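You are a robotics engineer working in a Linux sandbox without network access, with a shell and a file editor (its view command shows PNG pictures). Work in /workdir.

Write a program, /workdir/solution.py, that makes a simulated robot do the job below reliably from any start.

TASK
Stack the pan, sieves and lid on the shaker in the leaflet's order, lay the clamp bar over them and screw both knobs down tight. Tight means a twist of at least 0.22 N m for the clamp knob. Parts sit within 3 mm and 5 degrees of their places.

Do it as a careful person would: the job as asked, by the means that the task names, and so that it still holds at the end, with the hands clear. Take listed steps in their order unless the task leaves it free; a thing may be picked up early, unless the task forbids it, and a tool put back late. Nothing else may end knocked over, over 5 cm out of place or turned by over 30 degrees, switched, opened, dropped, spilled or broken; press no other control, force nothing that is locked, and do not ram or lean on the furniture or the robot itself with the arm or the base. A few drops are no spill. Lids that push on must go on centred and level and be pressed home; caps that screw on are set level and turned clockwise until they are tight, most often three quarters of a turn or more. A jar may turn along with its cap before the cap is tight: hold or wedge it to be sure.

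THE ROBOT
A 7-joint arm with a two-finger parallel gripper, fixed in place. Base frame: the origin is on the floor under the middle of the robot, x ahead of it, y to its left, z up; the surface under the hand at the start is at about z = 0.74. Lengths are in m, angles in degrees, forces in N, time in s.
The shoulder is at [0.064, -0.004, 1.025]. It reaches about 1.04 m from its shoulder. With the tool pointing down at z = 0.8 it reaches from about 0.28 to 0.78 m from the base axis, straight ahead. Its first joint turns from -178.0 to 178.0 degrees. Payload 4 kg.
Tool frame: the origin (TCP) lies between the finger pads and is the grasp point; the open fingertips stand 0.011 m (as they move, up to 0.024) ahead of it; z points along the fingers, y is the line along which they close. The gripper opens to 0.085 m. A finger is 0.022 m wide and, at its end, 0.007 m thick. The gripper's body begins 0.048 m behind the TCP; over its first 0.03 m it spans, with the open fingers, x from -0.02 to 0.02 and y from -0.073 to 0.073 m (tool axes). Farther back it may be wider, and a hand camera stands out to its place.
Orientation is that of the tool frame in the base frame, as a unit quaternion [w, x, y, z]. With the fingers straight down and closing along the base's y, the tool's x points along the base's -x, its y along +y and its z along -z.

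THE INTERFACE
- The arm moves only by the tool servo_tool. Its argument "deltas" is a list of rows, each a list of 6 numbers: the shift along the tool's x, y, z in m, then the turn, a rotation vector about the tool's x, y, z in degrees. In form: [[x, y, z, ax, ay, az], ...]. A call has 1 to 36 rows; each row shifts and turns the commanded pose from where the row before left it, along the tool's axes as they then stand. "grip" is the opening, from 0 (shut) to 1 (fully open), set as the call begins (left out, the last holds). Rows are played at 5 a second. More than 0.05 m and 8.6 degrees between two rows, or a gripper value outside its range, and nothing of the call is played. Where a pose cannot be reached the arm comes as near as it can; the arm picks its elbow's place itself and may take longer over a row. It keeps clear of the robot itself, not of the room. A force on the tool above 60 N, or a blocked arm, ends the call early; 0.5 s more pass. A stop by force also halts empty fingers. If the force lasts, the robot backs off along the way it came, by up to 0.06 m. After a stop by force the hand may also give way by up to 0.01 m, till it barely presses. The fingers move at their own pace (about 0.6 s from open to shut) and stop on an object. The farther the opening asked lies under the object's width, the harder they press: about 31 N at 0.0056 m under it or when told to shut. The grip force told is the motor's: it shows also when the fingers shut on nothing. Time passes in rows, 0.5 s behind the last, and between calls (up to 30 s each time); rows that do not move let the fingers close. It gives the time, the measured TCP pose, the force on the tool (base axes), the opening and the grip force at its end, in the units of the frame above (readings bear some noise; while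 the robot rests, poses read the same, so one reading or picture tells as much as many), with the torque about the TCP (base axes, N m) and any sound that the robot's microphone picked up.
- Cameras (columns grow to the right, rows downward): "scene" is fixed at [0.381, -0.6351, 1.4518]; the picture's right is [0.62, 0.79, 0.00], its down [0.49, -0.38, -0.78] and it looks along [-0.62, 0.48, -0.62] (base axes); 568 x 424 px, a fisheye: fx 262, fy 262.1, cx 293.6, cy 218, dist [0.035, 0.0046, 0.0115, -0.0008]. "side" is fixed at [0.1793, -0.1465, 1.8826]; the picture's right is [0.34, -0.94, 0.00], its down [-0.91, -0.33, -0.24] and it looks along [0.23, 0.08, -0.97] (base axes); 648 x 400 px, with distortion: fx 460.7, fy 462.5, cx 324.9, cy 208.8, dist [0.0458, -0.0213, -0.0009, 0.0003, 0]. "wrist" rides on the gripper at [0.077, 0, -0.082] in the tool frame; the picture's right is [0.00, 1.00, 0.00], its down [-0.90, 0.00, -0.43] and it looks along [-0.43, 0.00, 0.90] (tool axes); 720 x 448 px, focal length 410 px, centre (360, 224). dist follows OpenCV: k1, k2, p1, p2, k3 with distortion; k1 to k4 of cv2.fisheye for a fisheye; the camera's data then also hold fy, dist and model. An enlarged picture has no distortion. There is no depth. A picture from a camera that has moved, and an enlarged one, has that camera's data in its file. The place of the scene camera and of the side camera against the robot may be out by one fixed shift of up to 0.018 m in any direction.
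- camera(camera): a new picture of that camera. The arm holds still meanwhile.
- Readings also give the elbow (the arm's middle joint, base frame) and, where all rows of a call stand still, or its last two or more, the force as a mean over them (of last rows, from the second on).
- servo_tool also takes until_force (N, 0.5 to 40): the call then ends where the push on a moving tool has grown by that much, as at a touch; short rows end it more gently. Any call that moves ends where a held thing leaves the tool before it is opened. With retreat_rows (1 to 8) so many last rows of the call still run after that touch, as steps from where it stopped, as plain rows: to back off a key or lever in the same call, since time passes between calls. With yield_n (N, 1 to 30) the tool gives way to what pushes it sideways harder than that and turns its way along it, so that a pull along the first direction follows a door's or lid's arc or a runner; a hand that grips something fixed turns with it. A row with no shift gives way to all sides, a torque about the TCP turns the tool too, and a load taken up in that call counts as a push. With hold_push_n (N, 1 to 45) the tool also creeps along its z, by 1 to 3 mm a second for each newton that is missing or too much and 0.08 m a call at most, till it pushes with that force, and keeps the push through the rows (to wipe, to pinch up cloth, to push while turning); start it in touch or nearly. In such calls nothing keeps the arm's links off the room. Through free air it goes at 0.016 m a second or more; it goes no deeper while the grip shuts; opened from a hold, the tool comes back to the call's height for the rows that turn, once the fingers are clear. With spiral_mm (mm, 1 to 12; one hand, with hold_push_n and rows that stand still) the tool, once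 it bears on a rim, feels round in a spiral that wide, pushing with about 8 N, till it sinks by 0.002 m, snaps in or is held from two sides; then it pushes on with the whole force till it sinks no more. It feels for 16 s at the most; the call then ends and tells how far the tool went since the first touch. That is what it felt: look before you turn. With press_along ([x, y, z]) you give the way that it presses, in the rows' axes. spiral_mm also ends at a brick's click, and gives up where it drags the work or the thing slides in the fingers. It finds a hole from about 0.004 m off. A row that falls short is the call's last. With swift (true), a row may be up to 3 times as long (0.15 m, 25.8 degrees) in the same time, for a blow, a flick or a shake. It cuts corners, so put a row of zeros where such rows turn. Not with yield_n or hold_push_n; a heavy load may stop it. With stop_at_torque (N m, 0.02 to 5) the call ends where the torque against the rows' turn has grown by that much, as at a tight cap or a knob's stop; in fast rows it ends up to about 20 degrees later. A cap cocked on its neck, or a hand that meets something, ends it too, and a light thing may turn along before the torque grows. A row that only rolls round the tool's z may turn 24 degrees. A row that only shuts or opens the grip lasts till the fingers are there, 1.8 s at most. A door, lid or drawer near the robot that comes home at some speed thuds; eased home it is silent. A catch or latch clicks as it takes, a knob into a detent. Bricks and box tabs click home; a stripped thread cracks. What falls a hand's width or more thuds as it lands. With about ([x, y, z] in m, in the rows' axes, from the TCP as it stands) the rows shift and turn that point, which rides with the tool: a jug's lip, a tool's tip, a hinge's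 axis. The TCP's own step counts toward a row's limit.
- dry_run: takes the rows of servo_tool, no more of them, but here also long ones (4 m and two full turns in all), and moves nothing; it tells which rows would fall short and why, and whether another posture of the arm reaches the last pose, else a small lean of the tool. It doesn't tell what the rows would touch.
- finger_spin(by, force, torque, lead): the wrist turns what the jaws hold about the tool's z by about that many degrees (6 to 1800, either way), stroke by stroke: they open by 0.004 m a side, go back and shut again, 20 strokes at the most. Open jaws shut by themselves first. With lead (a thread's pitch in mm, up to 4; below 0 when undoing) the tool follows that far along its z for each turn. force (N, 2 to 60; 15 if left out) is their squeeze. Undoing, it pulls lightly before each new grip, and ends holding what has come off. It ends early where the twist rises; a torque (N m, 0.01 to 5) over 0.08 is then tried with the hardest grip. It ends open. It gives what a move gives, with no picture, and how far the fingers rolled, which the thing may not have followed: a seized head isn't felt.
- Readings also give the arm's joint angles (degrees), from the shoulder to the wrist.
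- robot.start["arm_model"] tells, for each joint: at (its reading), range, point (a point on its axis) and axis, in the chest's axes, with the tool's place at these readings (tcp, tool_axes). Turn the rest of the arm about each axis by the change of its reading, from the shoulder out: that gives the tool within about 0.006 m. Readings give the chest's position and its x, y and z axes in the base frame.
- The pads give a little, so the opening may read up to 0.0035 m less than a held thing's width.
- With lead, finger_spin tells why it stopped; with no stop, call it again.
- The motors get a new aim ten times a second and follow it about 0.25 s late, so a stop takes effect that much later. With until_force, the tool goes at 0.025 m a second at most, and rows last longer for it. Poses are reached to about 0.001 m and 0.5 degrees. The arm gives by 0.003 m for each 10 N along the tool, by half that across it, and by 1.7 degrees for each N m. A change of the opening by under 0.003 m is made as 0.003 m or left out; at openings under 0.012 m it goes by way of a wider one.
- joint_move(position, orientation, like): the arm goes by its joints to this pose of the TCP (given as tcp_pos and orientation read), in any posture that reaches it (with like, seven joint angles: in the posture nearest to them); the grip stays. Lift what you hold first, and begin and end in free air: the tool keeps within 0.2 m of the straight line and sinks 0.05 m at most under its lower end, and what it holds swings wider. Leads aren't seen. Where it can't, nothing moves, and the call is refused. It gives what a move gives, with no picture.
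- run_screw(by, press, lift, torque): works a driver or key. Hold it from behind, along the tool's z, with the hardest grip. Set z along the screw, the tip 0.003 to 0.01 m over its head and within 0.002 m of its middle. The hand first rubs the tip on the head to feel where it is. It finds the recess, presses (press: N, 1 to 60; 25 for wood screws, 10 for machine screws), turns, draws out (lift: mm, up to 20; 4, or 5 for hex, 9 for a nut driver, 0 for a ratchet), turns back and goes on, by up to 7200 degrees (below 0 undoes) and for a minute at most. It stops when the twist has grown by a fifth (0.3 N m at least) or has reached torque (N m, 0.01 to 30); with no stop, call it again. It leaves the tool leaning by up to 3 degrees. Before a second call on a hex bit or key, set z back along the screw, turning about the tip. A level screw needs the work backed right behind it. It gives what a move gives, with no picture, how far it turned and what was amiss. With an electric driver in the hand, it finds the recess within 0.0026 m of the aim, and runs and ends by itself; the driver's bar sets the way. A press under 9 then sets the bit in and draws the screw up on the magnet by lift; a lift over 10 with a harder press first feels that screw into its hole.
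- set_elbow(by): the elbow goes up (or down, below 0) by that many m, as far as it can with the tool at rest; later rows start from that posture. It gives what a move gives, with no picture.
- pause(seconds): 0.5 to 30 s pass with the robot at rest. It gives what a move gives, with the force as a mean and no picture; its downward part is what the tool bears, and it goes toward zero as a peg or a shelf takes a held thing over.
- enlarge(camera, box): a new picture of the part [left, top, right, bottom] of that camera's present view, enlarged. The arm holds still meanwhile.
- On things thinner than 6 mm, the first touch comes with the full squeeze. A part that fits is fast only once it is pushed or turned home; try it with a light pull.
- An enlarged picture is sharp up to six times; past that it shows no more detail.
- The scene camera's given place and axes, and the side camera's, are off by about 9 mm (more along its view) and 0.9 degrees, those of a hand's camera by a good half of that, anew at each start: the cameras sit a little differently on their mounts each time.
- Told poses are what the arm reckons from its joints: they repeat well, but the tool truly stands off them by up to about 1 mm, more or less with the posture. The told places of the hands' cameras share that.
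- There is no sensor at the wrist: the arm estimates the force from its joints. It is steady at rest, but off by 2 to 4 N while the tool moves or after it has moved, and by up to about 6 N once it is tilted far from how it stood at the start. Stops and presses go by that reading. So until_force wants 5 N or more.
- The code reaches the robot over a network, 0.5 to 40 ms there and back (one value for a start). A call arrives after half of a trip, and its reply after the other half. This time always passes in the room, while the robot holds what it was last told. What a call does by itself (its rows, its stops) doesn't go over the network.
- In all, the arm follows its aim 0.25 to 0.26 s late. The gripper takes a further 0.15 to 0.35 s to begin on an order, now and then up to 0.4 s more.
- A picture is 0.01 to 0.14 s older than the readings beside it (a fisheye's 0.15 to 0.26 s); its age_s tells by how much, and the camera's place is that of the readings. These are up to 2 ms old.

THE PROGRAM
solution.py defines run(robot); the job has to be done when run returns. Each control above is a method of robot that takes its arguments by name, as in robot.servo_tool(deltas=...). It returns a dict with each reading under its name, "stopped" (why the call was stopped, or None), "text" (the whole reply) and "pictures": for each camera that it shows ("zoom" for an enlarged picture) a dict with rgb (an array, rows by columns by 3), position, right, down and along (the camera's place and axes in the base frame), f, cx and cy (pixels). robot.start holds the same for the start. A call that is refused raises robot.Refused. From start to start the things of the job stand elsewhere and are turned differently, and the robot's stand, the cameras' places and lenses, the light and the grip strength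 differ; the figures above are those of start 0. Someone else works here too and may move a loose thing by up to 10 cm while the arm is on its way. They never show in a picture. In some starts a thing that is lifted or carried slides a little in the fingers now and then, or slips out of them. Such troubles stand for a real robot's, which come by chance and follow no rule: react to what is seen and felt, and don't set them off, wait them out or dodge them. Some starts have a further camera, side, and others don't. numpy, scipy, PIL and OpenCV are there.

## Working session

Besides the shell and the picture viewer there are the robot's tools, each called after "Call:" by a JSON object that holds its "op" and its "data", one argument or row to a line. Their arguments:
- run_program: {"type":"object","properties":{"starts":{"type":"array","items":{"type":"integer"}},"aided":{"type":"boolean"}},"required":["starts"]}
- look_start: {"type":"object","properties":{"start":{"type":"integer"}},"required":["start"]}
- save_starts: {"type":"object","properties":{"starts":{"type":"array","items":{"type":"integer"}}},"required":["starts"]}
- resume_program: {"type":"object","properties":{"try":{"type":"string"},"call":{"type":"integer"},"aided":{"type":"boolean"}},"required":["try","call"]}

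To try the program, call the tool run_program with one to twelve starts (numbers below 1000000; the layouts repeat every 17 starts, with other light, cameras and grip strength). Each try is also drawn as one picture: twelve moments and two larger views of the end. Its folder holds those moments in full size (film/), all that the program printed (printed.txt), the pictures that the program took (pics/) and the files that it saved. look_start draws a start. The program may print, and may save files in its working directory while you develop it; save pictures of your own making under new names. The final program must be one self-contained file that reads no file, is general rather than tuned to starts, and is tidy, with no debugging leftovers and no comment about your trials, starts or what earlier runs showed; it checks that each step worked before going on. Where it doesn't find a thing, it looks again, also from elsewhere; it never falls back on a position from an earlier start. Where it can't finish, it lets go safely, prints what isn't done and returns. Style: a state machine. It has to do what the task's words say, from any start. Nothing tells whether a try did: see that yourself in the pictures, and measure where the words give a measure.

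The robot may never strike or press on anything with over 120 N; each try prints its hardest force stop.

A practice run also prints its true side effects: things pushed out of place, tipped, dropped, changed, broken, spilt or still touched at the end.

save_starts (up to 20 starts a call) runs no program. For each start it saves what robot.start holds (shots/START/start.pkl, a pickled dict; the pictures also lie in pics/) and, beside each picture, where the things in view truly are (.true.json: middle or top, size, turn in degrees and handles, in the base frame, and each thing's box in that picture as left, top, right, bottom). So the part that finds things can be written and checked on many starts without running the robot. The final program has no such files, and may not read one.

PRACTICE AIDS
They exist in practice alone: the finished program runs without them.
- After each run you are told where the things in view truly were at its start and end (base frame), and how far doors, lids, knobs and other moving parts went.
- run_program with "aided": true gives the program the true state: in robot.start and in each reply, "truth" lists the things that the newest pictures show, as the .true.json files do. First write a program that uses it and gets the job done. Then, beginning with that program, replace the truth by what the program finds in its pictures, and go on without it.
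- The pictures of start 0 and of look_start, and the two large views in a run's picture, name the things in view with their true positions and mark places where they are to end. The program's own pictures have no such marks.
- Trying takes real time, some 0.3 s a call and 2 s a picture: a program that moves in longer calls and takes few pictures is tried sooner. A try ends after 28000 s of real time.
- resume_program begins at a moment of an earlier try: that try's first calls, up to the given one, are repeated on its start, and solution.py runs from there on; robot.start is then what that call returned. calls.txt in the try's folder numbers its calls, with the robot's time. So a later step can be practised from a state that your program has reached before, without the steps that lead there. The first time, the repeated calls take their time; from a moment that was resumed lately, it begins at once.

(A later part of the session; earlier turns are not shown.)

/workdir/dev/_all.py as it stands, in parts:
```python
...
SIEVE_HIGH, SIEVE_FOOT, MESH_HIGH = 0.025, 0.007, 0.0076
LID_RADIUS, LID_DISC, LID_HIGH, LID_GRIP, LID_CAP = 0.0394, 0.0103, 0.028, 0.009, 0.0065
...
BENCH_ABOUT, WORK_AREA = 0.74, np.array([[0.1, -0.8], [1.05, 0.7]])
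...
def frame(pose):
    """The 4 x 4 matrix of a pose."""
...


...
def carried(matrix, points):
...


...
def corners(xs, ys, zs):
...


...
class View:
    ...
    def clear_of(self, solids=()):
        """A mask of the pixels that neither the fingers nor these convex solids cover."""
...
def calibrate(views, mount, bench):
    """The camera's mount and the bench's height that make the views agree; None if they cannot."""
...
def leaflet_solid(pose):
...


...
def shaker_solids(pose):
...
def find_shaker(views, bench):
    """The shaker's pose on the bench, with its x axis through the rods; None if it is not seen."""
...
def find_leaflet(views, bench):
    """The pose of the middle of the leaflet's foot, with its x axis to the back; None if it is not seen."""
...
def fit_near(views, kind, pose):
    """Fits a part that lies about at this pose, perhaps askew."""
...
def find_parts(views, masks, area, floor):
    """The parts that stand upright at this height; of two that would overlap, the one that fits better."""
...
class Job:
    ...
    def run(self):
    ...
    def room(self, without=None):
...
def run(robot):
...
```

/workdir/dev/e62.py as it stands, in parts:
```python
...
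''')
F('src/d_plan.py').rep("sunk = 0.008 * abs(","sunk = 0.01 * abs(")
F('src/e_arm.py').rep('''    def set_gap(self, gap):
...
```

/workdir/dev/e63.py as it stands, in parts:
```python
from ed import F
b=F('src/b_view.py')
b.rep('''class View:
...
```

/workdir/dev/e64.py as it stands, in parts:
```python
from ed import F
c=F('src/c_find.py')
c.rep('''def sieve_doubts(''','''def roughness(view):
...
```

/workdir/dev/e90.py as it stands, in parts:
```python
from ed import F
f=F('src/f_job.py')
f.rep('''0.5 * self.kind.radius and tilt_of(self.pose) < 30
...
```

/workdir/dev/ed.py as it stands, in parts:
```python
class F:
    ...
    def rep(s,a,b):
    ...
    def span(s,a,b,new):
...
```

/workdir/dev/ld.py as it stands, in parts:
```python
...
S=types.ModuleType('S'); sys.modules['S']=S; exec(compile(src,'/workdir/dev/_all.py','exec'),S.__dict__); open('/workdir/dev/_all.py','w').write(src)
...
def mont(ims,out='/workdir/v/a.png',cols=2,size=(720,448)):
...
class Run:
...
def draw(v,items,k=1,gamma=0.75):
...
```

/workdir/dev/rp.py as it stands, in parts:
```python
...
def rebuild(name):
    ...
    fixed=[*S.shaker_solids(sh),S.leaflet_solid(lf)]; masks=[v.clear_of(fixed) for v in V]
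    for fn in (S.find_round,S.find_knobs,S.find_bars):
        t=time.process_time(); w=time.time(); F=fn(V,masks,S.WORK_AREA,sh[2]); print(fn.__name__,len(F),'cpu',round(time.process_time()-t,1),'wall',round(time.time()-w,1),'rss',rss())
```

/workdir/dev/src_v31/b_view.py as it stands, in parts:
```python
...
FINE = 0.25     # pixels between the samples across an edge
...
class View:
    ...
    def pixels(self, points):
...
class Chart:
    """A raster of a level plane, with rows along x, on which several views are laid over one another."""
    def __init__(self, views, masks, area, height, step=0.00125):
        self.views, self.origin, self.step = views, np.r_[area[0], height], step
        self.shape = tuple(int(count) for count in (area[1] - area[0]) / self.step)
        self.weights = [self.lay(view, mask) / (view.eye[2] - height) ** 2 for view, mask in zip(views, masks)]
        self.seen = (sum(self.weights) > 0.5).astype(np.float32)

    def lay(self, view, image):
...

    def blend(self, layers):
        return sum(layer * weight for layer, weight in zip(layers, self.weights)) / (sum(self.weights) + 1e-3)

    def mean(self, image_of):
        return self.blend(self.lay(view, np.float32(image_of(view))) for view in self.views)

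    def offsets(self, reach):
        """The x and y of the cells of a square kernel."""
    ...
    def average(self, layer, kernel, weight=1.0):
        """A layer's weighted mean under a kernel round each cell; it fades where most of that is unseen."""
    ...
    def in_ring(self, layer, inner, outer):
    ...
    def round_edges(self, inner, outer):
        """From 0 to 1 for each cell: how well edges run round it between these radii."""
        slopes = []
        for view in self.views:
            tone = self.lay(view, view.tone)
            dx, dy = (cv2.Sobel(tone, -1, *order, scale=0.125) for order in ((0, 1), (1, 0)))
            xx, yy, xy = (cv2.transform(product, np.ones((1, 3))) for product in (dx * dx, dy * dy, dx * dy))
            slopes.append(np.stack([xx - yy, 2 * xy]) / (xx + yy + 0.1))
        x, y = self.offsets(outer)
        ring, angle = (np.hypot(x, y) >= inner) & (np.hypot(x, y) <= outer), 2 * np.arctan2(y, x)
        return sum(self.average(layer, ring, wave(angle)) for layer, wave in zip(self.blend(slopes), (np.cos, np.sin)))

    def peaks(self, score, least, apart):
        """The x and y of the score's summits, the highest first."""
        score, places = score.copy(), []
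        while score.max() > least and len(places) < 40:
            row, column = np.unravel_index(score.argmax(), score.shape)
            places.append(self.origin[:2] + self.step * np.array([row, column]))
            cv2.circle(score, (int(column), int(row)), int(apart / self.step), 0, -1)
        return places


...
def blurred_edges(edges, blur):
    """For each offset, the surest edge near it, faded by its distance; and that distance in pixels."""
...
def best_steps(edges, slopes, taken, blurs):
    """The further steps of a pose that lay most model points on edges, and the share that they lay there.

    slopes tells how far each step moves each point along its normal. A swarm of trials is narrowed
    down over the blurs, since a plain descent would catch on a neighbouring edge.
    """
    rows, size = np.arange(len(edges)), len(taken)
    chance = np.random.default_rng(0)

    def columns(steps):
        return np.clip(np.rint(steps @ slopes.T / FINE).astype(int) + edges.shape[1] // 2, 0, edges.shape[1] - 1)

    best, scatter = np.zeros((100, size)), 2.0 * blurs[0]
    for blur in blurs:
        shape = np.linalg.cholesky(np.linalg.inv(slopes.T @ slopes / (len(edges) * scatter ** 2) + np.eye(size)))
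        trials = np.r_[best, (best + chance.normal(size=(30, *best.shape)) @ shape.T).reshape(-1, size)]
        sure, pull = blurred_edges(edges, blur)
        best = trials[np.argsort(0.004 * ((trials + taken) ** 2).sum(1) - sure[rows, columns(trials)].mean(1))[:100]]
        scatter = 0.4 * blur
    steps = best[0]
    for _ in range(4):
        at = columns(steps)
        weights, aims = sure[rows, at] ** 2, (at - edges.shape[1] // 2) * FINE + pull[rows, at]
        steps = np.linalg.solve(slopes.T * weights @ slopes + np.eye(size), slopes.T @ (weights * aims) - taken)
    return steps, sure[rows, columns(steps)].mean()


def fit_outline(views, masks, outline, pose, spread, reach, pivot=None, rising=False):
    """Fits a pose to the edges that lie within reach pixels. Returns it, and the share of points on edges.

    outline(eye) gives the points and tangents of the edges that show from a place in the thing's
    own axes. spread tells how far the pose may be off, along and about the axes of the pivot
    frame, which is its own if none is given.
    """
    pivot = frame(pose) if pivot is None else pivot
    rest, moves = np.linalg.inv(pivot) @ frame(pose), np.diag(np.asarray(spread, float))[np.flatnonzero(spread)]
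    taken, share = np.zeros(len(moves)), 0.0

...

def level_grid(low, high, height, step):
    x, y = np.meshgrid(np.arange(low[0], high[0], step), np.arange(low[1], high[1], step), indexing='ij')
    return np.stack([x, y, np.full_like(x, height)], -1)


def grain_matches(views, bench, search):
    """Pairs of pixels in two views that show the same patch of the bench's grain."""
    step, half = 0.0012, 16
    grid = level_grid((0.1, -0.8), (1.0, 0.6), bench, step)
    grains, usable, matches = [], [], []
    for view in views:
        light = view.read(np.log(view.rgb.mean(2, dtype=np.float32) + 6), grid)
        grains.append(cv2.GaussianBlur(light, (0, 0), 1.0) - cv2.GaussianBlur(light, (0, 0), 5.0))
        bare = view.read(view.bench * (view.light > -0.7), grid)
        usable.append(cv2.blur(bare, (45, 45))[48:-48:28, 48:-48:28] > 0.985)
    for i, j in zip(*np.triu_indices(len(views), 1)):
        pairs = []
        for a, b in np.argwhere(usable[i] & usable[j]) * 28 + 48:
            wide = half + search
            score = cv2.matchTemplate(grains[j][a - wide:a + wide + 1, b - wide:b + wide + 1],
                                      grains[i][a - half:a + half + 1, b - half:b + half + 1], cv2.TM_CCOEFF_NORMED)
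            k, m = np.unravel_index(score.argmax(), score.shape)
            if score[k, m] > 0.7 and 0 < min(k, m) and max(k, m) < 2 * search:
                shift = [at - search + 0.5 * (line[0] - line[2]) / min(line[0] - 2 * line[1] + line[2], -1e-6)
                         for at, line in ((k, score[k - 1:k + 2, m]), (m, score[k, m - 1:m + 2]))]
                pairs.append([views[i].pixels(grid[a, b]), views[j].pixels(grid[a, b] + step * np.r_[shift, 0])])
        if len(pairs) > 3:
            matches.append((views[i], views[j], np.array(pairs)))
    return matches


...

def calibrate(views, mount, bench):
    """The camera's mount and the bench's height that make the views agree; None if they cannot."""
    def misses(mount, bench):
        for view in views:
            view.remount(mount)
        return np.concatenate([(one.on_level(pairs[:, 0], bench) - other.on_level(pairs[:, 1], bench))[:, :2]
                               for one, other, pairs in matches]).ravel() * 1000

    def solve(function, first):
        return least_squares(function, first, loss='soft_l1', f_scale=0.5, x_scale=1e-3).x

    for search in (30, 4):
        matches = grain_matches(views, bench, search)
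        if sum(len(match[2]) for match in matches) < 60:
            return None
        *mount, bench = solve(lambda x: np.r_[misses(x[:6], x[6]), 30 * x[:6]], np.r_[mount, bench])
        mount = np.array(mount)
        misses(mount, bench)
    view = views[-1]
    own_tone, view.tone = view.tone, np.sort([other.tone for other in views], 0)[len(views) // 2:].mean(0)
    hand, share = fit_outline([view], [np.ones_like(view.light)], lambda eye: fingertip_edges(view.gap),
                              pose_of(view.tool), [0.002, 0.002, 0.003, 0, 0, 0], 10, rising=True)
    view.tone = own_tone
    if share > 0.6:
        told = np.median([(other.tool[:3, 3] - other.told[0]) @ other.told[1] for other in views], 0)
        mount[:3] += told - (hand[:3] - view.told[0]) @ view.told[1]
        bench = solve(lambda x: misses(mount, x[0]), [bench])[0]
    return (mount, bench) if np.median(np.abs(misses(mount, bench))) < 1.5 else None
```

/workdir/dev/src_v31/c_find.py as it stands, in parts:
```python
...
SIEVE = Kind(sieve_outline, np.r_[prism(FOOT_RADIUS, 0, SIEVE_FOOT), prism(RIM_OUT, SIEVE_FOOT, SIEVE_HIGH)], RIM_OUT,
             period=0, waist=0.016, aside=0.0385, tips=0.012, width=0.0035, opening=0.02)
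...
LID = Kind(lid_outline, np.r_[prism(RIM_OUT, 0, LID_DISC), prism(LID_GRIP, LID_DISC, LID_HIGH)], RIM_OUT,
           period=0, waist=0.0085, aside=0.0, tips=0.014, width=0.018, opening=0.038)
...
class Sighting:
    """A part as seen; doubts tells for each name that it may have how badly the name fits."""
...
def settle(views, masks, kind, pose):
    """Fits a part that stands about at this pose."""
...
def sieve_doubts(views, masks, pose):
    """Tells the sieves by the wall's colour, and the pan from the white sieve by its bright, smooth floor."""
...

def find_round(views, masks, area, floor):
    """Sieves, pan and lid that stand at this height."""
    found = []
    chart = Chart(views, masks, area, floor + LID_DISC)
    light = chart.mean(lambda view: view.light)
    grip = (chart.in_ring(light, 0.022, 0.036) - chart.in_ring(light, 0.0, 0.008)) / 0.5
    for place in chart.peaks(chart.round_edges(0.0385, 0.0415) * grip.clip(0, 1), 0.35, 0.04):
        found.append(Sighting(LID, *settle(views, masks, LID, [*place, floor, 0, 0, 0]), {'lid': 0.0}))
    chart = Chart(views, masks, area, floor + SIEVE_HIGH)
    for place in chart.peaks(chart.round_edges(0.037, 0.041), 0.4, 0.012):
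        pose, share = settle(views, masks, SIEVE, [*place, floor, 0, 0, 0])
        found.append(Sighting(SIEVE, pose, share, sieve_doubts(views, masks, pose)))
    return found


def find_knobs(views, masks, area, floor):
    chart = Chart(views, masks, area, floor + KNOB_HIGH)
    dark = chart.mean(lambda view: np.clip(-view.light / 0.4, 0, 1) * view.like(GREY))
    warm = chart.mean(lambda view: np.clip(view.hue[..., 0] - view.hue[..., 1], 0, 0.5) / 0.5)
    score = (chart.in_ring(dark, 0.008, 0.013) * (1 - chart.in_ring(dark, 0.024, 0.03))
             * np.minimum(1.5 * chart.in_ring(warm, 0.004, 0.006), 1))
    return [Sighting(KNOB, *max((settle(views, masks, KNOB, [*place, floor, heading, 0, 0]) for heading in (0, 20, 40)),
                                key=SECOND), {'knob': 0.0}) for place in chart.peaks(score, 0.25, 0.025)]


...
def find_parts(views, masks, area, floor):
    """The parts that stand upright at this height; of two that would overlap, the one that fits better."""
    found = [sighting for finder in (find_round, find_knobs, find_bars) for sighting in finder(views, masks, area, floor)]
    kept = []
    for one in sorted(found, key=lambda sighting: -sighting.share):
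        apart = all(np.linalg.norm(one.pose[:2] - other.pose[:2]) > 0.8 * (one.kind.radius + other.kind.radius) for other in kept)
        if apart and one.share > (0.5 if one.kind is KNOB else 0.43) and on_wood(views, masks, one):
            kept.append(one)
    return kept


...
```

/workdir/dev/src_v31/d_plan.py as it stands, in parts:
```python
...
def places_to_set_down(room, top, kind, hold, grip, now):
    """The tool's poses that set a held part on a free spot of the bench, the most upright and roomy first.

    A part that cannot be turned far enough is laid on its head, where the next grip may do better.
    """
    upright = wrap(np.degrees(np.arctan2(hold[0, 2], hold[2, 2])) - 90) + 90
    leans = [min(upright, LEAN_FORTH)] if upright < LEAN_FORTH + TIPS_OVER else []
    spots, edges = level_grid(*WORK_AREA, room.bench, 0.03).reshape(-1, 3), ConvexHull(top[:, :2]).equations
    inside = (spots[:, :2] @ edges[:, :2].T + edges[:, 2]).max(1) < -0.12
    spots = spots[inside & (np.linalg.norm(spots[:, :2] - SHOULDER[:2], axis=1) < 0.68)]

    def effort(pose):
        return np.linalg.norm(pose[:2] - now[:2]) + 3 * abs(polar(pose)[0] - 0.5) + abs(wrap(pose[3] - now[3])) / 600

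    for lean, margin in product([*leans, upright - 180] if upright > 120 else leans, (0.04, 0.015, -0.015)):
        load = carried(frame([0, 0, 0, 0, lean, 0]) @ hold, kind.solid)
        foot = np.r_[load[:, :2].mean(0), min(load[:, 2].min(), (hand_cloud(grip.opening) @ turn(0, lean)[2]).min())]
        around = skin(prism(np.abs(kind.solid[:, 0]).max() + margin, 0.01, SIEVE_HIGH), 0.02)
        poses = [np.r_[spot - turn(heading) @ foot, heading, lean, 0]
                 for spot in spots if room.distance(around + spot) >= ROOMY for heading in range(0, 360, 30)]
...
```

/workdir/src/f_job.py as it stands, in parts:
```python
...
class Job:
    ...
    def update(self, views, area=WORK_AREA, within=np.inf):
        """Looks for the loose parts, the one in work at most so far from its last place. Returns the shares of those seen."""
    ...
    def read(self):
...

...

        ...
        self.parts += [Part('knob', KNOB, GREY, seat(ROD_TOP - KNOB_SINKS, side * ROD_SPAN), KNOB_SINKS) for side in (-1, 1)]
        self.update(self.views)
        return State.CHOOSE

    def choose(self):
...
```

```bash
cd /workdir/dev; cat > t72.py <<'E'
from rp import *
import cProfile,pstats
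views,sh,lf=rebuild('037_start147'); V=views[:10]; rss=lambda: resource.getrusage(0).ru_maxrss//1024
fixed=[*S.shaker_solids(sh),S.leaflet_solid(lf)]; masks=[v.clear_of(fixed) for v in V]
def go():
    for name,fn in (('cal',lambda: S.calibrate(V[:7],np.zeros(6),0.74)),('shaker',lambda:S.find_shaker(V[:7],0.74)),('leaf',lambda:S.find_leaflet(V[:7],0.74)),('cal',lambda: S.calibrate(V,np.zeros(6),0.74)),('parts',lambda:S.find_parts(V,masks,S.WORK_AREA,sh[2]))):
        t=time.process_time(); w=time.time(); fn(); print(name,'cpu',round(time.process_time()-t,1),'wall',round(time.time()-w,1),'rss',rss())
cProfile.run('go()','/tmp/p'); pstats.Stats('/tmp/p').sort_stats('tottime').print_stats(14)
E
python3 t72.py | cut -c1-150; python3 -c "import threadpoolctl" ; env | grep -i -E 'thread|omp|blas'; python3 -c "import numpy,cv2; print(numpy.__version__, cv2.__version__, cv2.getNumThreads())"
```

```text
cal cpu 3.6 wall 3.4 rss 352
shaker cpu 2.0 wall 1.6 rss 386
leaf cpu 2.8 wall 2.8 rss 386
cal cpu 4.9 wall 4.5 rss 386
parts cpu 36.4 wall 23.3 rss 515
Thu Dec 24 15:26:34 2026    /tmp/p

         833913 function calls (833806 primitive calls) in 35.625 seconds

   Ordered by: internal time
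   List reduced from 484 to 14 due to restriction <14>

   ncalls  tottime  percall  cumtime  percall filename:lineno(function)
       82    5.095    0.062   15.949    0.194 /workdir/dev/_all.py:294(best_steps)
      368    3.886    0.011    3.886    0.011 {filter2D}
      738    3.851    0.005    6.857    0.009 /workdir/dev/_all.py:303(columns)
    14211    3.808    0.000    3.811    0.000 /workdir/dev/_all.py:159(pixels)
     9551    2.804    0.000    2.804    0.000 {method 'reduce' of 'numpy.ufunc' objects}
    17124    1.786    0.000    1.786    0.000 {method 'astype' of 'numpy.ndarray' objects}
      142    1.377    0.010    1.377    0.010 {warpPerspective}
     4559    1.287    0.000    1.287    0.000 {matchTemplate}
     5757    1.199    0.000    1.199    0.000 {remap}
      920    1.132    0.001    1.132    0.001 {GaussianBlur}
      328    0.788    0.002    2.672    0.008 /workdir/dev/_all.py:286(blurred_edges)
     4951    0.670    0.000    0.670    0.000 {method 'argmax' of 'numpy.ndarray' objects}
        2    0.576    0.288    2.051    1.025 /workdir/dev/_all.py:249(round_edges)


2.3.5 4.12.0 2Traceback (most recent call last):
  File "<string>", line 1, in <module>
    import threadpoolctl
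ModuleNotFoundError: No module named 'threadpoolctl'
```

```bash
cd /workdir/dev; cp -r ../src src_v32; cat > e91.py <<'E'
from ed import F
f=F('src/b_view.py')
f.span('''    rows, size = np.arange(len(edges)), len(taken)''','''

def fit_outline''','''    size, middle, some = len(taken), edges.shape[1] // 2, slice(None, None, len(edges) // 320 + 1)
    chance, best, scatter = np.random.default_rng(0), np.zeros((100, size)), 2.0 * blurs[0]
    for blur in blurs:
        shape = np.linalg.cholesky(np.linalg.inv(slopes.T @ slopes / (len(edges) * scatter ** 2) + np.eye(size)))
        trials = np.r_[best, (best + chance.normal(size=(30, *best.shape)) @ shape.T).reshape(-1, size)]
        columns = cv2.gemm(np.float32(trials), np.float32(slopes[some].T), 1 / FINE, None, 0) + middle
        rows = np.indices(columns.shape, np.float32)[1]
        sure = cv2.remap(np.float32(blurred_edges(edges[some], blur)[0]), columns, rows, cv2.INTER_NEAREST,
                         borderMode=cv2.BORDER_REPLICATE)
        best, scatter = trials[np.argsort(0.004 * ((trials + taken) ** 2).sum(1) - sure.mean(1))[:100]], 0.4 * blur
    steps, (sure, pull) = best[0], blurred_edges(edges, blurs[-1])

    def cells(steps):
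        return np.arange(len(edges)), np.clip(np.rint(slopes @ steps / FINE).astype(int) + middle, 0, 2 * middle)

    for _ in range(4):
        at = cells(steps)
        weights, aims = sure[at] ** 2, (at[1] - middle) * FINE + pull[at]
        steps = np.linalg.solve(slopes.T * weights @ slopes + np.eye(size), slopes.T @ (weights * aims) - taken)
    return steps, sure[cells(steps)].mean()
''')
f.span('''        slopes = []
        for view in self.views:
            tone = self.lay''','''        x, y = self.offsets(outer)
        ring, angle''','''        def slopes(view):
            tone = self.lay(view, view.tone)
            dx, dy = (cv2.Sobel(tone, -1, *order, scale=0.125) for order in ((0, 1), (1, 0)))
            xx, yy, xy = (cv2.transform(square, np.ones((1, 3))) for square in (dx * dx, dy * dy, dx * dy))
            return np.stack([xx - yy, 2 * xy]) / (xx + yy + 0.1)

''')
f.rep('''        return sum(self.average(layer, ring, wave(angle)) for layer, wave in zip(self.blend(slopes), (np.cos, np.sin)))
''','''        layers = self.blend(map(slopes, self.views))
        return sum(self.average(layer, ring, wave(angle)) for layer, wave in zip(layers, (np.cos, np.sin)))
''')
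f.rep('''    def mean(self, image_of):''','''    def place(self, row, column):
        return self.origin + self.step * np.array([row, column, 0])

    def mean(self, image_of):''')
f.rep('''places.append(self.origin[:2] + self.step * np.array([row, column]))''','''places.append(self.place(row, column)[:2])''')
f.span('''def level_grid''','''def grain_matches''','')
f.span('''    step, half = 0.0012, 16
''','''    for i, j in zip(*np.triu''','''    masks = [view.bench * (view.light > -0.7) for view in views]
    chart, half = Chart(views, masks, np.array([(0.1, -0.8), (1.0, 0.6)]), bench, 0.0012), 16
    grains, usable, matches = [], [], []
    for view, mask in zip(views, masks):
        light = chart.lay(view, np.log(view.rgb.mean(2, dtype=np.float32) + 6))
        grains.append(cv2.GaussianBlur(light, (0, 0), 1.0) - cv2.GaussianBlur(light, (0, 0), 5.0))
        usable.append(cv2.blur(chart.lay(view, mask), (45, 45))[48:-48:28, 48:-48:28] > 0.985)
''')
f.rep('''pairs.append([views[i].pixels(grid[a, b]), views[j].pixels(grid[a, b] + step * np.r_[shift, 0])])''',
      '''pairs.append([views[i].pixels(chart.place(a, b)), views[j].pixels(chart.place(a + shift[0], b + shift[1]))])''')
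f=F('src/d_plan.py')
f.rep('''    spots, edges = level_grid(*WORK_AREA, room.bench, 0.03).reshape(-1, 3), ConvexHull(top[:, :2]).equations
''','''    spots = corners(*(np.arange(*span, 0.03) for span in WORK_AREA.T), [room.bench])
    edges = ConvexHull(top[:, :2]).equations
''')
E
python3 e91.py; grep -n level_grid ../src/*.py; python3 t72.py | cut -c1-150; sed -n 1,40p t62.py; sed -n 1,40p t57.py
```

```text
cal cpu 2.3 wall 2.0 rss 331
shaker cpu 1.3 wall 1.1 rss 363
leaf cpu 2.8 wall 2.8 rss 363
cal cpu 3.0 wall 2.6 rss 366
parts cpu 11.6 wall 10.6 rss 429
Thu Dec 24 15:27:39 2026    /tmp/p

         774896 function calls (774788 primitive calls) in 19.140 seconds

   Ordered by: internal time
   List reduced from 484 to 14 due to restriction <14>

   ncalls  tottime  percall  cumtime  percall filename:lineno(function)
      368    3.712    0.010    3.712    0.010 {filter2D}
      244    1.773    0.007    1.773    0.007 {warpPerspective}
     9800    1.518    0.000    1.518    0.000 {method 'reduce' of 'numpy.ufunc' objects}
     6017    1.375    0.000    1.375    0.000 {remap}
     4559    1.184    0.000    1.184    0.000 {matchTemplate}
      920    1.122    0.001    1.122    0.001 {GaussianBlur}
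      119    0.653    0.005    3.137    0.026 {built-in method builtins.sum}
      328    0.540    0.002    0.540    0.002 {gemm}
      410    0.454    0.001    1.674    0.004 /workdir/dev/_all.py:290(blurred_edges)
       82    0.446    0.005    4.095    0.050 /workdir/dev/_all.py:298(best_steps)
       10    0.434    0.043    1.441    0.144 /workdir/dev/_all.py:217(__init__)
     5033    0.379    0.000    0.379    0.000 {method 'argmax' of 'numpy.ndarray' objects}
       20    0.367    0.018    0.964    0.048 /workdir/dev/_all.py:254(slopes)
      412    0.354    0.001    1.450    0.004 /workdir/dev/_all.py:275(edge_profiles)


from ld import *
import multiprocessing as mp
def one(n):
    R=Run(n); V=[R.view(i) for i in range(10)]; e=R.last
    T={tuple(t['centre']):t for x in R.log[:10] for t in x['truth'] or [] if t['centre'][2]<0.76}
    for v in V: v.remount(np.zeros(6))
    m,z=S.calibrate(V[:7],np.zeros(6),0.74); sh=S.find_shaker(V[:7],z); m,z=S.calibrate(V,m,z)
    F=S.find_parts(V,[v.clear_of(S.shaker_solids(e['shaker'])+[S.leaflet_solid(e['leaflet'])]) for v in V],S.WORK_AREA,z)
    out=[n[-3:],len(F),((m-e['mount'])[:3]*1000).round(1),sh is not None,'min',round(min(q.share for q in F),2)]
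    for q in F:
        c=min(T,key=lambda c:np.linalg.norm(q.pose[:2]-np.array(c[:2]))); d=np.linalg.norm(q.pose[:2]-np.array(c[:2])); name=T[c]['name']; best=min(q.doubts,key=q.doubts.get,default='?')
        if d>0.004 or best not in name: out+=['BAD',name,best,f(q.pose)[:2],round(d,3),round(q.share,2),round(q.doubts.get(best,9),2)]
        elif best in('pan','white sieve'): out+=[best,round(q.doubts['pan']-q.doubts['white sieve'],2)]
    return out
for r in mp.Pool().imap(one,[d.split('/')[-1] for d in sys.argv[1:]]): print(*r,flush=True)
from ld import *
# multi-start in-hand fit against the truth on all carry pictures of a batch
K={'pan':S.PAN,'lid':S.LID,'bar':S.BAR,'knob':S.KNOB}; H={'pan':.025,'lid':.028,'bar':.012,'knob':.0215}
for n in sys.argv[1:]:
    R=Run(n); out=[]
    for i,e in enumerate(R.log):
        if e['state']!='CARRY': continue
        v=R.view(i); k=K.get(e['part'],S.SIEVE); t0=time.time()
        p,s=S.fit_held(v,k,e['hold']); c=S.carried(S.frame(p),H.get(e['part'],.025)/2*S.UP)
        T=[np.array(t['centre']) for t in e['truth'] or [] if e['part'] in t['name']]
        if T:
            d=min((c-t for t in T),key=np.linalg.norm)*1000
            if np.linalg.norm(d)>2.2 or s<0.6: print(n,i,e['part'],d.round(1),round(s,2),(p[:3]-S.pose_of(v.tool@e['hold'])[:3])*1000)
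    print(n,'done',round(time.time()-t0,2))
```

```bash
cd /workdir/dev; for s in 145 146 147 148 149 150 151 152 153 154 155 156; do stat -c '%n %w' ../runs/037_start$s/out.txt; done | cut -c1-55; python3 t62.py ../runs/032_start13[5-9] ../runs/032_start14[0-4]; cat > ../solution.py <<'E'
import time, numpy as np
def run(robot):
    out = open('out.txt', 'w', buffering=1)
    block = np.ones(600 * 2 ** 17); robot.pause(seconds=0.5); print('600 MB held', file=out); del block
    for wait in (50, 100, 140, 200):
        t = time.time()
        while time.time() - t < wait: sum(range(10000))
        robot.pause(seconds=0.5); print('computed', wait, file=out)
E
```

```text
../runs/037_start145/out.txt 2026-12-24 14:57:40.347889
../runs/037_start146/out.txt 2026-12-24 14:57:40.323889
../runs/037_start147/out.txt 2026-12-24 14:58:08.679888
../runs/037_start148/out.txt 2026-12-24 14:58:40.215887
../runs/037_start149/out.txt 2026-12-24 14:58:10.203888
../runs/037_start150/out.txt 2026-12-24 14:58:44.199887
../runs/037_start151/out.txt 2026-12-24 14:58:35.319887
../runs/037_start152/out.txt 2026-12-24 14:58:10.571888
../runs/037_start153/out.txt 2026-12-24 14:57:41.067889
../runs/037_start154/out.txt 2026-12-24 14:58:43.627887
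../runs/037_start155/out.txt 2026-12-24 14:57:40.327889
../runs/037_start156/out.txt 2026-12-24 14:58:05.739888
135 13 [ 0.  0. -0.] True min 0.5 white sieve 1.02 pan -0.9 BAD yellow sieve knob [ 253.1 -726.6] 0.335 0.5 0.0
136 12 [0. 0. 0.] True min 0.58 white sieve 1.2 pan -1.13
137 12 [-0. -0. -0.] True min 0.61 white sieve 1.2 pan -1.2
138 12 [ 0.  0. -0.] True min 0.6 white sieve 1.12 pan -1.16
139 12 [0. 0. 0.] True min 0.63 white sieve 1.2 pan -1.2
140 12 [ 0. -0.  0.] True min 0.61 white sieve 1.2 pan -1.2
141 12 [ 0.  0. -0.] True min 0.55 white sieve 1.2 pan -1.2
142 12 [ 0. -0. -0.] True min 0.59 white sieve 1.2 pan -1.2
143 12 [ 0. -0. -0.] True min 0.59 white sieve 1.2 pan -1.17
144 12 [-0.  0.  0.] True min 0.6 white sieve 1.2 pan -1.18
```

Call:
{"op": "run_program", "data": {
  "starts": [147],
  "aided": true
}}

```text
start 147: the program ran to its end; ended at 126 s after 5 calls; force stops 0; side effects: none; picture: runs/038_start147/film.png
truly, at the start (base frame, m): catch pan middle [0.619, 0.031, 0.752], turned 48.0 degrees; purple sieve middle [0.328, 0.254, 0.752], turned 43.0 degrees; blue sieve middle [0.741, -0.126, 0.752], turned -157.0 degrees; green sieve middle [0.61, 0.212, 0.752], turned -74.0 degrees; yellow sieve middle [0.372, -0.558, 0.752], turned -80.0 degrees; orange sieve middle [0.473, 0.137, 0.752], turned 73.0 degrees; red sieve middle [0.76, -0.259, 0.752], turned -103.0 degrees; white sieve middle [0.358, 0.083, 0.752], turned -173.0 degrees; sieve lid middle [0.4, -0.285, 0.754], turned 157.0 degrees; clamp bar middle [0.599, -0.313, 0.746], turned -78.0 degrees; clamp knob middle [0.355, -0.187, 0.75], turned -28.0 degrees; clamp knob middle [0.645, -0.152, 0.75], turned -69.0 degrees
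truly, at the end (base frame, m): catch pan middle [0.619, 0.031, 0.752], turned 48.0 degrees; purple sieve middle [0.328, 0.254, 0.752], turned 43.0 degrees; blue sieve middle [0.741, -0.126, 0.752], turned -157.0 degrees; green sieve middle [0.61, 0.212, 0.752], turned -74.0 degrees; yellow sieve middle [0.372, -0.558, 0.752], turned -80.0 degrees; orange sieve middle [0.473, 0.137, 0.752], turned 73.0 degrees; red sieve middle [0.76, -0.259, 0.752], turned -103.0 degrees; white sieve middle [0.358, 0.083, 0.752], turned -173.0 degrees; sieve lid middle [0.4, -0.285, 0.754], turned 157.0 degrees; clamp bar middle [0.599, -0.313, 0.746], turned -78.0 degrees; clamp knob middle [0.355, -0.187, 0.75], turned -28.0 degrees; clamp knob middle [0.645, -0.152, 0.75], turned -69.0 degrees
```

```bash
cd /workdir/dev; cat > e92.py <<'E'
from ed import F
f=F('src/b_view.py')
f.rep('''        self.weights = [self.lay(view, mask) / (view.eye[2] - height) ** 2 for view, mask in zip(views, masks)]
        self.seen = (sum(self.weights) > 0.5).astype(np.float32)
''','''        self.masks = [self.lay(view, mask) > 0.5 for view, mask in zip(views, masks)]
        self.seen = np.any(self.masks, 0).astype(np.float32)
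''')
f.rep('''    def blend(self, layers):
        return sum(layer * weight for layer, weight in zip(layers, self.weights)) / (sum(self.weights) + 1e-3)
''','''    def blend(self, layer_of):
        """The mean of the views' layers, in which a near view counts for more."""
        total, weights = 0.0, 1e-3
        for view, mask in zip(self.views, self.masks):
            weight = mask / np.float32(view.eye[2] - self.origin[2]) ** 2
            total += layer_of(view) * weight
            weights += weight
        return total / weights
''')
f.rep('''self.blend(self.lay(view, np.float32(image_of(view))) for view in self.views)''','''self.blend(lambda view: self.lay(view, np.float32(image_of(view))))''')
f.span('''            tone = self.lay(view, view.tone)
''','''            return np.stack([xx - yy''','''            xx, yy, xy = np.zeros((3, *self.shape), np.float32)
            for channel in cv2.split(view.tone):
                tone = self.lay(view, channel)
                dx, dy = (cv2.Sobel(tone, -1, *order, scale=0.125) for order in ((0, 1), (1, 0)))
                for one, other, total in ((dx, dx, xx), (dy, dy, yy), (dx, dy, xy)):
                    cv2.accumulateProduct(one, other, total)
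''')
f.rep('self.blend(map(slopes, self.views))','self.blend(slopes)')
f.rep('''np.sort([other.tone for other in views], 0)[len(views) // 2:].mean(0)''','''brightest(views)''')
f.rep('''def calibrate(views''','''def brightest(views):
    """The mean of the brighter half of the views' tones: only what rides on the hand stays sharp in it."""
    rows = zip(*(view.tone for view in views))
    return np.array([np.sort(row, 0)[len(views) // 2:].mean(0) for row in rows])


def calibrate(views''')
f=F('src/c_find.py')
f.span('''def find_round''','''def find_knobs''','''def find_lids(views, masks, area, floor):
    chart = Chart(views, masks, area, floor + LID_DISC)
    light = chart.mean(lambda view: view.light)
    grip = (chart.in_ring(light, 0.022, 0.036) - chart.in_ring(light, 0.0, 0.008)) / 0.5
    places = chart.peaks(chart.round_edges(0.0385, 0.0415) * grip.clip(0, 1), 0.35, 0.04)
    return [Sighting(LID, *settle(views, masks, LID, [*place, floor, 0, 0, 0]), {'lid': 0.0}) for place in places]


def find_sieves(views, masks, area, floor):
    """The sieves, and the pan that has their shape."""
    chart = Chart(views, masks, area, floor + SIEVE_HIGH)
    places = chart.peaks(chart.round_edges(0.037, 0.041), 0.4, 0.012)
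    fits = [settle(views, masks, SIEVE, [*place, floor, 0, 0, 0]) for place in places]
    return [Sighting(SIEVE, pose, share, sieve_doubts(views, masks, pose)) for pose, share in fits]


''')
f.rep('''    found = [sighting for finder in (find_round, find_knobs, find_bars) for sighting in finder(views, masks, area, floor)]
''','''    found = chain(*(finder(views, masks, area, floor) for finder in (find_lids, find_sieves, find_knobs, find_bars)))
''')
f=F('src/f_job.py')
f.rep('''        self.update(self.views)
''','''        self.update(self.views)
        self.views = []
''')
E
python3 e92.py; sed -i 's/S.find_round,/S.find_lids,S.find_sieves,/' t73.py rp.py; python3 t73.py
```

```text
imports 89 ['RssAnon:\t   43416 kB\n']
views [117 118] 237
cal cpu 2.7 [117 168] rss 287
shaker cpu 1.2 [117 175] rss 306
leaf cpu 2.7 [117 130] rss 306
cal cpu 4.7 [117 184] rss 306
find_lids cpu 1.8 [117 189] rss 318
find_sieves cpu 6.7 [117 183] rss 318
find_knobs cpu 3.1 [117 161] rss 318
find_bars cpu 1.1 [117 153] rss 318
fallen cpu 11.0 [117 208] rss 351
```

```bash
cd /workdir; for s in 145 152; do echo == $s; grep -B14 -A2 'sits askew' runs/037_start$s/out.txt | grep -v '^   #.*pic' | cut -c1-150 | grep -E 'held|seat|until|verify|!!'; done; for s in 146 149 150 153 155; do echo == $s; grep -B7 -A14 -E 'not gripped|met something' runs/037_start$s/out.txt | grep -E 'found|until|grip|!!' | cut -c1-210; done
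```

```text
== 145
  held purple sieve [ -1.8 -38.7 -36.  -31.2  -0.1  -0.6] -> [ -1.6 -38.6 -35.9 -31.1   0.1  -0.5] 0.78
   #61 servo 11 {'until_force': 6} t209 [ 478.8 -197.4  848.8  -82.7   -0.1    0.4] g3.9 [ 2.6 -0.1  3.2] [ -8  35  27 101 -21  49 -39]  stopped in ro
  seat err purple sieve [ 0.4 -0.6 -0.6  0.2 -0.1 -0.2]
  seated purple sieve [ 0.3 -0.9 -0.3  0.   0.9 -3. ] 0.69
  !! the purple sieve sits askew or high
  verify err purple sieve [ 0.3 -0.9 -0.3  0.   0.9 -3. ]
== 152
  held purple sieve [ -0.8 -38.1 -35.9 -37.3  -0.4  -0.6] -> [ -0.8 -37.9 -35.5 -37.3  -0.   -0.8] 0.77
   #61 servo 11 {'until_force': 6} t187 [477.5 -49.  849.9 -88.5   0.4   0.4] g3.1 [-1.7 -0.8  4.9] [-14  30 -10 108   8  42 -90]  
  seat err purple sieve [ 0.2  0.5 -0.6  0.   0.1 -0.2]
  seated purple sieve [-0.1  0.3 -1.1  0.   0.7 -3.1] 0.7
  !! the purple sieve sits askew or high
  verify err purple sieve [-0.1  0.3 -1.1  0.   0.7 -3.1]
  held blue sieve [ -0.7 -38.7 -35.4 -25.9  -0.3  -0.6] -> [ -0.8 -38.5 -35.4 -26.    0.2  -0.7] 0.74
   #106 servo 11 {'until_force': 6} t297 [478.9 -49.2 867.2 -87.7   0.1   0.6] g4.1 [-0.1 -0.4  3.4] [  6  28  18 108 -12  46 -69]  
  seat err blue sieve [ 1.1 -0.  -1.3  0.2  0.  -0.2]
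  seated blue sieve [ 1.  -0.4 -1.3  0.   0.1 -3.1] 0.69
  !! the blue sieve sits askew or high
  verify err blue sieve [ 1.  -0.4 -1.3  0.   0.1 -3.1]
  held blue sieve [  0.3 -38.5 -34.3 -31.6   0.9  -0.2] -> [  0.1 -38.3 -34.1 -31.7   1.3  -0.2] 0.78
   #123 servo 11 {'until_force': 6} t330 [478.  -44.7 866.1 -82.1  -1.    0.8] g4.1 [-0.3 -0.4  4.6] [  5  28  17 108 -12  46 -63]  
  seat err blue sieve [ 0.8  0.6 -1.3  0.   0.  -0.1]
  seated blue sieve [-2.5  0.4 -0.9  0.   0.  -0.6] 0.7
  !! the blue sieve sits askew or high
  verify err blue sieve [-2.5  0.4 -0.9  0.   0.  -0.6]
== 146
   #25 servo 5 {'grip': 0.23529411764705882} t70 [ 602.4  259.1 1159.2    3.1   47.8    0.1] g19.5 [ 0.3 -2.2 -0.5] [ 21  14 -22  89  47  46 -62]  
  found pan[455.6 161.6   0. ]s0.73d0.13 knob[447.4 254.6  -3.1]s0.73d0.00
   #29 servo 11 {'until_force': 10} t94 [437.7 196.6 790.5  37.3  -9.5  -0.1] g19.5 [ 0.7  1.8 -1.1] [ 11  45 -28  99  26  52 -14]  stopped in row 9: the force on the tool changed by as much as was asked; the c
  !! the fingers met something on their way to the pan
   #30 servo 5 {'grip': 0.23529411764705882} t96 [436.8 196.  790.5  37.3 -10.   -0.3] g19.5 [ 0.1  0.5 -1.6] [ 11  45 -28  98  26  53 -14]  
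   #32 servo 5 {'grip': 1.0} t101 [446.  201.6 856.7  36.9 -10.1  -0.1] g85.3 [-1.8  0.3 -3.9] [ 10  40 -30  93  22  63 -10]  
  found knob[448.  254.5  49.4]s0.74d0.00 purple sieve[580.  227.8   0. ]s0.67d0.22 pan[407.9 179.2   0. ]s0.59d0.16 knob[595.9 370.3   0. ]s0.50d0.00
== 149
  found green sieve[313.3 154.6   0. ]s0.88d0.37 white sieve[245.1 281.2   0. ]s0.83d0.14 ?[364.8 262.9   0. ]s0.80d9.00
   #89 servo 10 {'until_force': 10} t247 [293.4 187.6 775.9  31.3   0.1  -0.1] g20.0 [-0.7  0.9 -0.5] [ 28  32 -15 133  26  18 -34]  
   #90 servo 5 {'grip': 0.0} t249 [293.5 187.7 776.   31.3   0.1  -0.1] g0.0 [-0.7  1.  -0.6] [ 28  32 -15 133  26  18 -34]  
  !! the green sieve is not gripped
   #91 servo 5 {'grip': 0.23529411764705882} t251 [293.5 187.7 776.   31.3   0.1  -0.1] g20.0 [-0.8  1.1 -0.6] [ 28  32 -15 133  26  18 -34]  
   #93 servo 5 {'grip': 1.0} t256 [293.3 187.7 856.2  31.3  -0.   -0.1] g85.3 [-0.8  1.2 -1.3] [ 18  20 -26 128  15  35 -24]  
  found knob[501.5  84.4  17.8]s0.86d0.00 white sieve[245.3 281.1   0. ]s0.85d0.15 green sieve[250.8 158.4   0. ]s0.77d0.21 orange sieve[365.  262.9   0. ]s0.76d0.31
== 150
  found green sieve[530.1 266.    0. ]s0.86d0.29
   #95 servo 11 {'until_force': 10} t275 [512.5 299.7 788.8  29.2   0.3   0.1] g20.1 [ 1.2 -0.2  1.9] [32 47 -2 85  2 47 -5]  stopped in row 9: the force on the tool changed by as much as was asked; the command
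  !! the fingers met something on their way to the green sieve
   #96 servo 5 {'grip': 0.23529411764705882} t277 [511.8 299.4 788.7  29.1   0.4   0. ] g20.1 [ 2.7 -1.1  2.4] [33 47 -2 85  2 47 -6]  
   #98 servo 5 {'grip': 1.0} t282 [510.8 299.9 855.1  30.   -0.1  -0.1] g85.2 [ 1.3 -0.2 -0.8] [32 42 -2 82  2 57 -5]  
  found green sieve[468.6 293.8   0. ]s0.66d0.23 orange sieve[398.8 162.3   0. ]s0.61d0.34
== 153
  found lid[ 308.2 -462.3    0. ]s0.99d0.00 red sieve[ 454.6 -452.6    0. ]s0.78d0.22
   #154 servo 11 {'until_force': 10} t428 [ 425.3 -477.9  776.2  -49.1   -0.3    0. ] g20.0 [-1.9 -2.1 -0.2] [-45  56  16  70 -16  56  14]  
   #155 servo 5 {'grip': 0.0} t430 [ 425.3 -478.   776.2  -49.1   -0.3    0. ] g0.0 [-1.9 -2.2 -0.1] [-45  56  16  70 -16  56  14]  
  !! the red sieve is not gripped
   #156 servo 5 {'grip': 0.23529411764705882} t432 [ 425.3 -478.   776.3  -49.1   -0.3    0. ] g20.0 [-1.8 -2.1 -0.3] [-45  56  16  70 -16  56  14]  
   #158 servo 5 {'grip': 1.0} t437 [ 426.2 -477.7  856.   -48.6   -0.     0. ] g85.3 [-0.9 -1.6  0.3] [-45  50  17  67 -14  66  13]  
  found lid[ 308.5 -461.3    0. ]s0.79d0.00 red sieve[ 471.8 -505.8    0. ]s0.73d0.05
== 155
  found green sieve[532.2 259.1   0. ]s0.80d0.33 knob[416.3 311.8   0.5]s0.61d0.00
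   #93 servo 10 {'until_force': 10} t293 [513.6 293.  775.9  28.5  -0.4  -0.1] g20.1 [-0.1  1.6  0.3] [ 28  49  -8  85   9  47 -11]  
   #94 servo 5 {'grip': 0.0} t295 [513.6 293.  776.   28.5  -0.4  -0.1] g0.0 [-0.1  1.6  0.3] [ 28  49  -8  85   9  47 -11]  
  !! the green sieve is not gripped
   #95 servo 5 {'grip': 0.23529411764705882} t297 [513.6 293.  776.1  28.5  -0.4  -0.1] g20.1 [-0.1  1.6  0.4] [ 28  49  -8  85   9  47 -11]  
   #97 servo 5 {'grip': 1.0} t302 [513.  292.3 856.   29.   -0.   -0.1] g85.2 [-0.9  1.4 -3.2] [ 27  42  -9  82   8  56 -10]  
  found knob[402.5 124.3  28.6]s0.75d0.00 orange sieve[392.6 295.2   0. ]s0.70d0.15 green sieve[516.4 358.3   0. ]s0.65d0.15
```

```bash
cd /workdir/dev; cat > t74.py <<'E'
from ld import *
ims=[]
for n,calls in (('037_start145',[64]),('037_start152',[64,109,126])):
    R=Run(n)
    for i,e in enumerate(R.log):
        if e['call'] in calls:
            v=R.view(i); q=[p for p in e['parts'] if p[0]==e['part']][0]
            p,s=S.fit_near([v],S.SIEVE,q[2]); print(n,e['call'],f(p-q[2]),s)
            for spread in ([.001,.001,.001,0,0,0],[.001,.001,.001,0,1,1]):
                p2,s2=S.fit_outline([v],[v.clear_of()],S.sieve_outline,q[2],spread,8); print('   ',f(p2-q[2]),round(s2,3))
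            c=v.pixels(S.carried(S.frame(p),[0,0,.015])).astype(int); k=3
            for items in ([],[(S.sieve_outline,p),(S.sieve_outline,p2)]):
                im=draw(v,items,k); ims.append((e['call'],im[max(c[1]-120,0)*k:(c[1]+120)*k,(c[0]-160)*k:(c[0]+160)*k]))
mont(ims[:2]+ims[4:],size=(720,540))
E
python3 t74.py
```

```text
037_start145 64 [   0.3   -0.9   -0.3 -360.     0.9   -3. ] 0.6852204510493768
    [   0.4   -0.5   -0.4 -360.    -0.     0. ] 0.676
    [   0.1   -0.5   -0.7 -360.     0.2   -1.4] 0.697
037_start152 64 [  -0.1    0.3   -1.1 -360.     0.7   -3.1] 0.701771886008371
    [   0.1    0.6   -1.1 -360.    -0.     0. ] 0.662
    [   0.2    0.1   -0.5 -360.     0.8   -2.5] 0.707
037_start152 109 [   1.    -0.4   -1.3 -360.     0.1   -3.1] 0.6856159090779661
    [   1.1   -0.2   -1.1 -360.    -0.     0. ] 0.675
    [   1.    -0.1   -1.1 -360.    -0.1   -0.2] 0.68
037_start152 126 [  -2.5    0.4   -0.9 -360.     0.    -0.6] 0.6978829975169709
    [  -2.2    0.2   -0.5 -360.    -0.     0. ] 0.687
    [  -2.4    0.3   -0.7 -360.    -0.1   -0.3] 0.698
```

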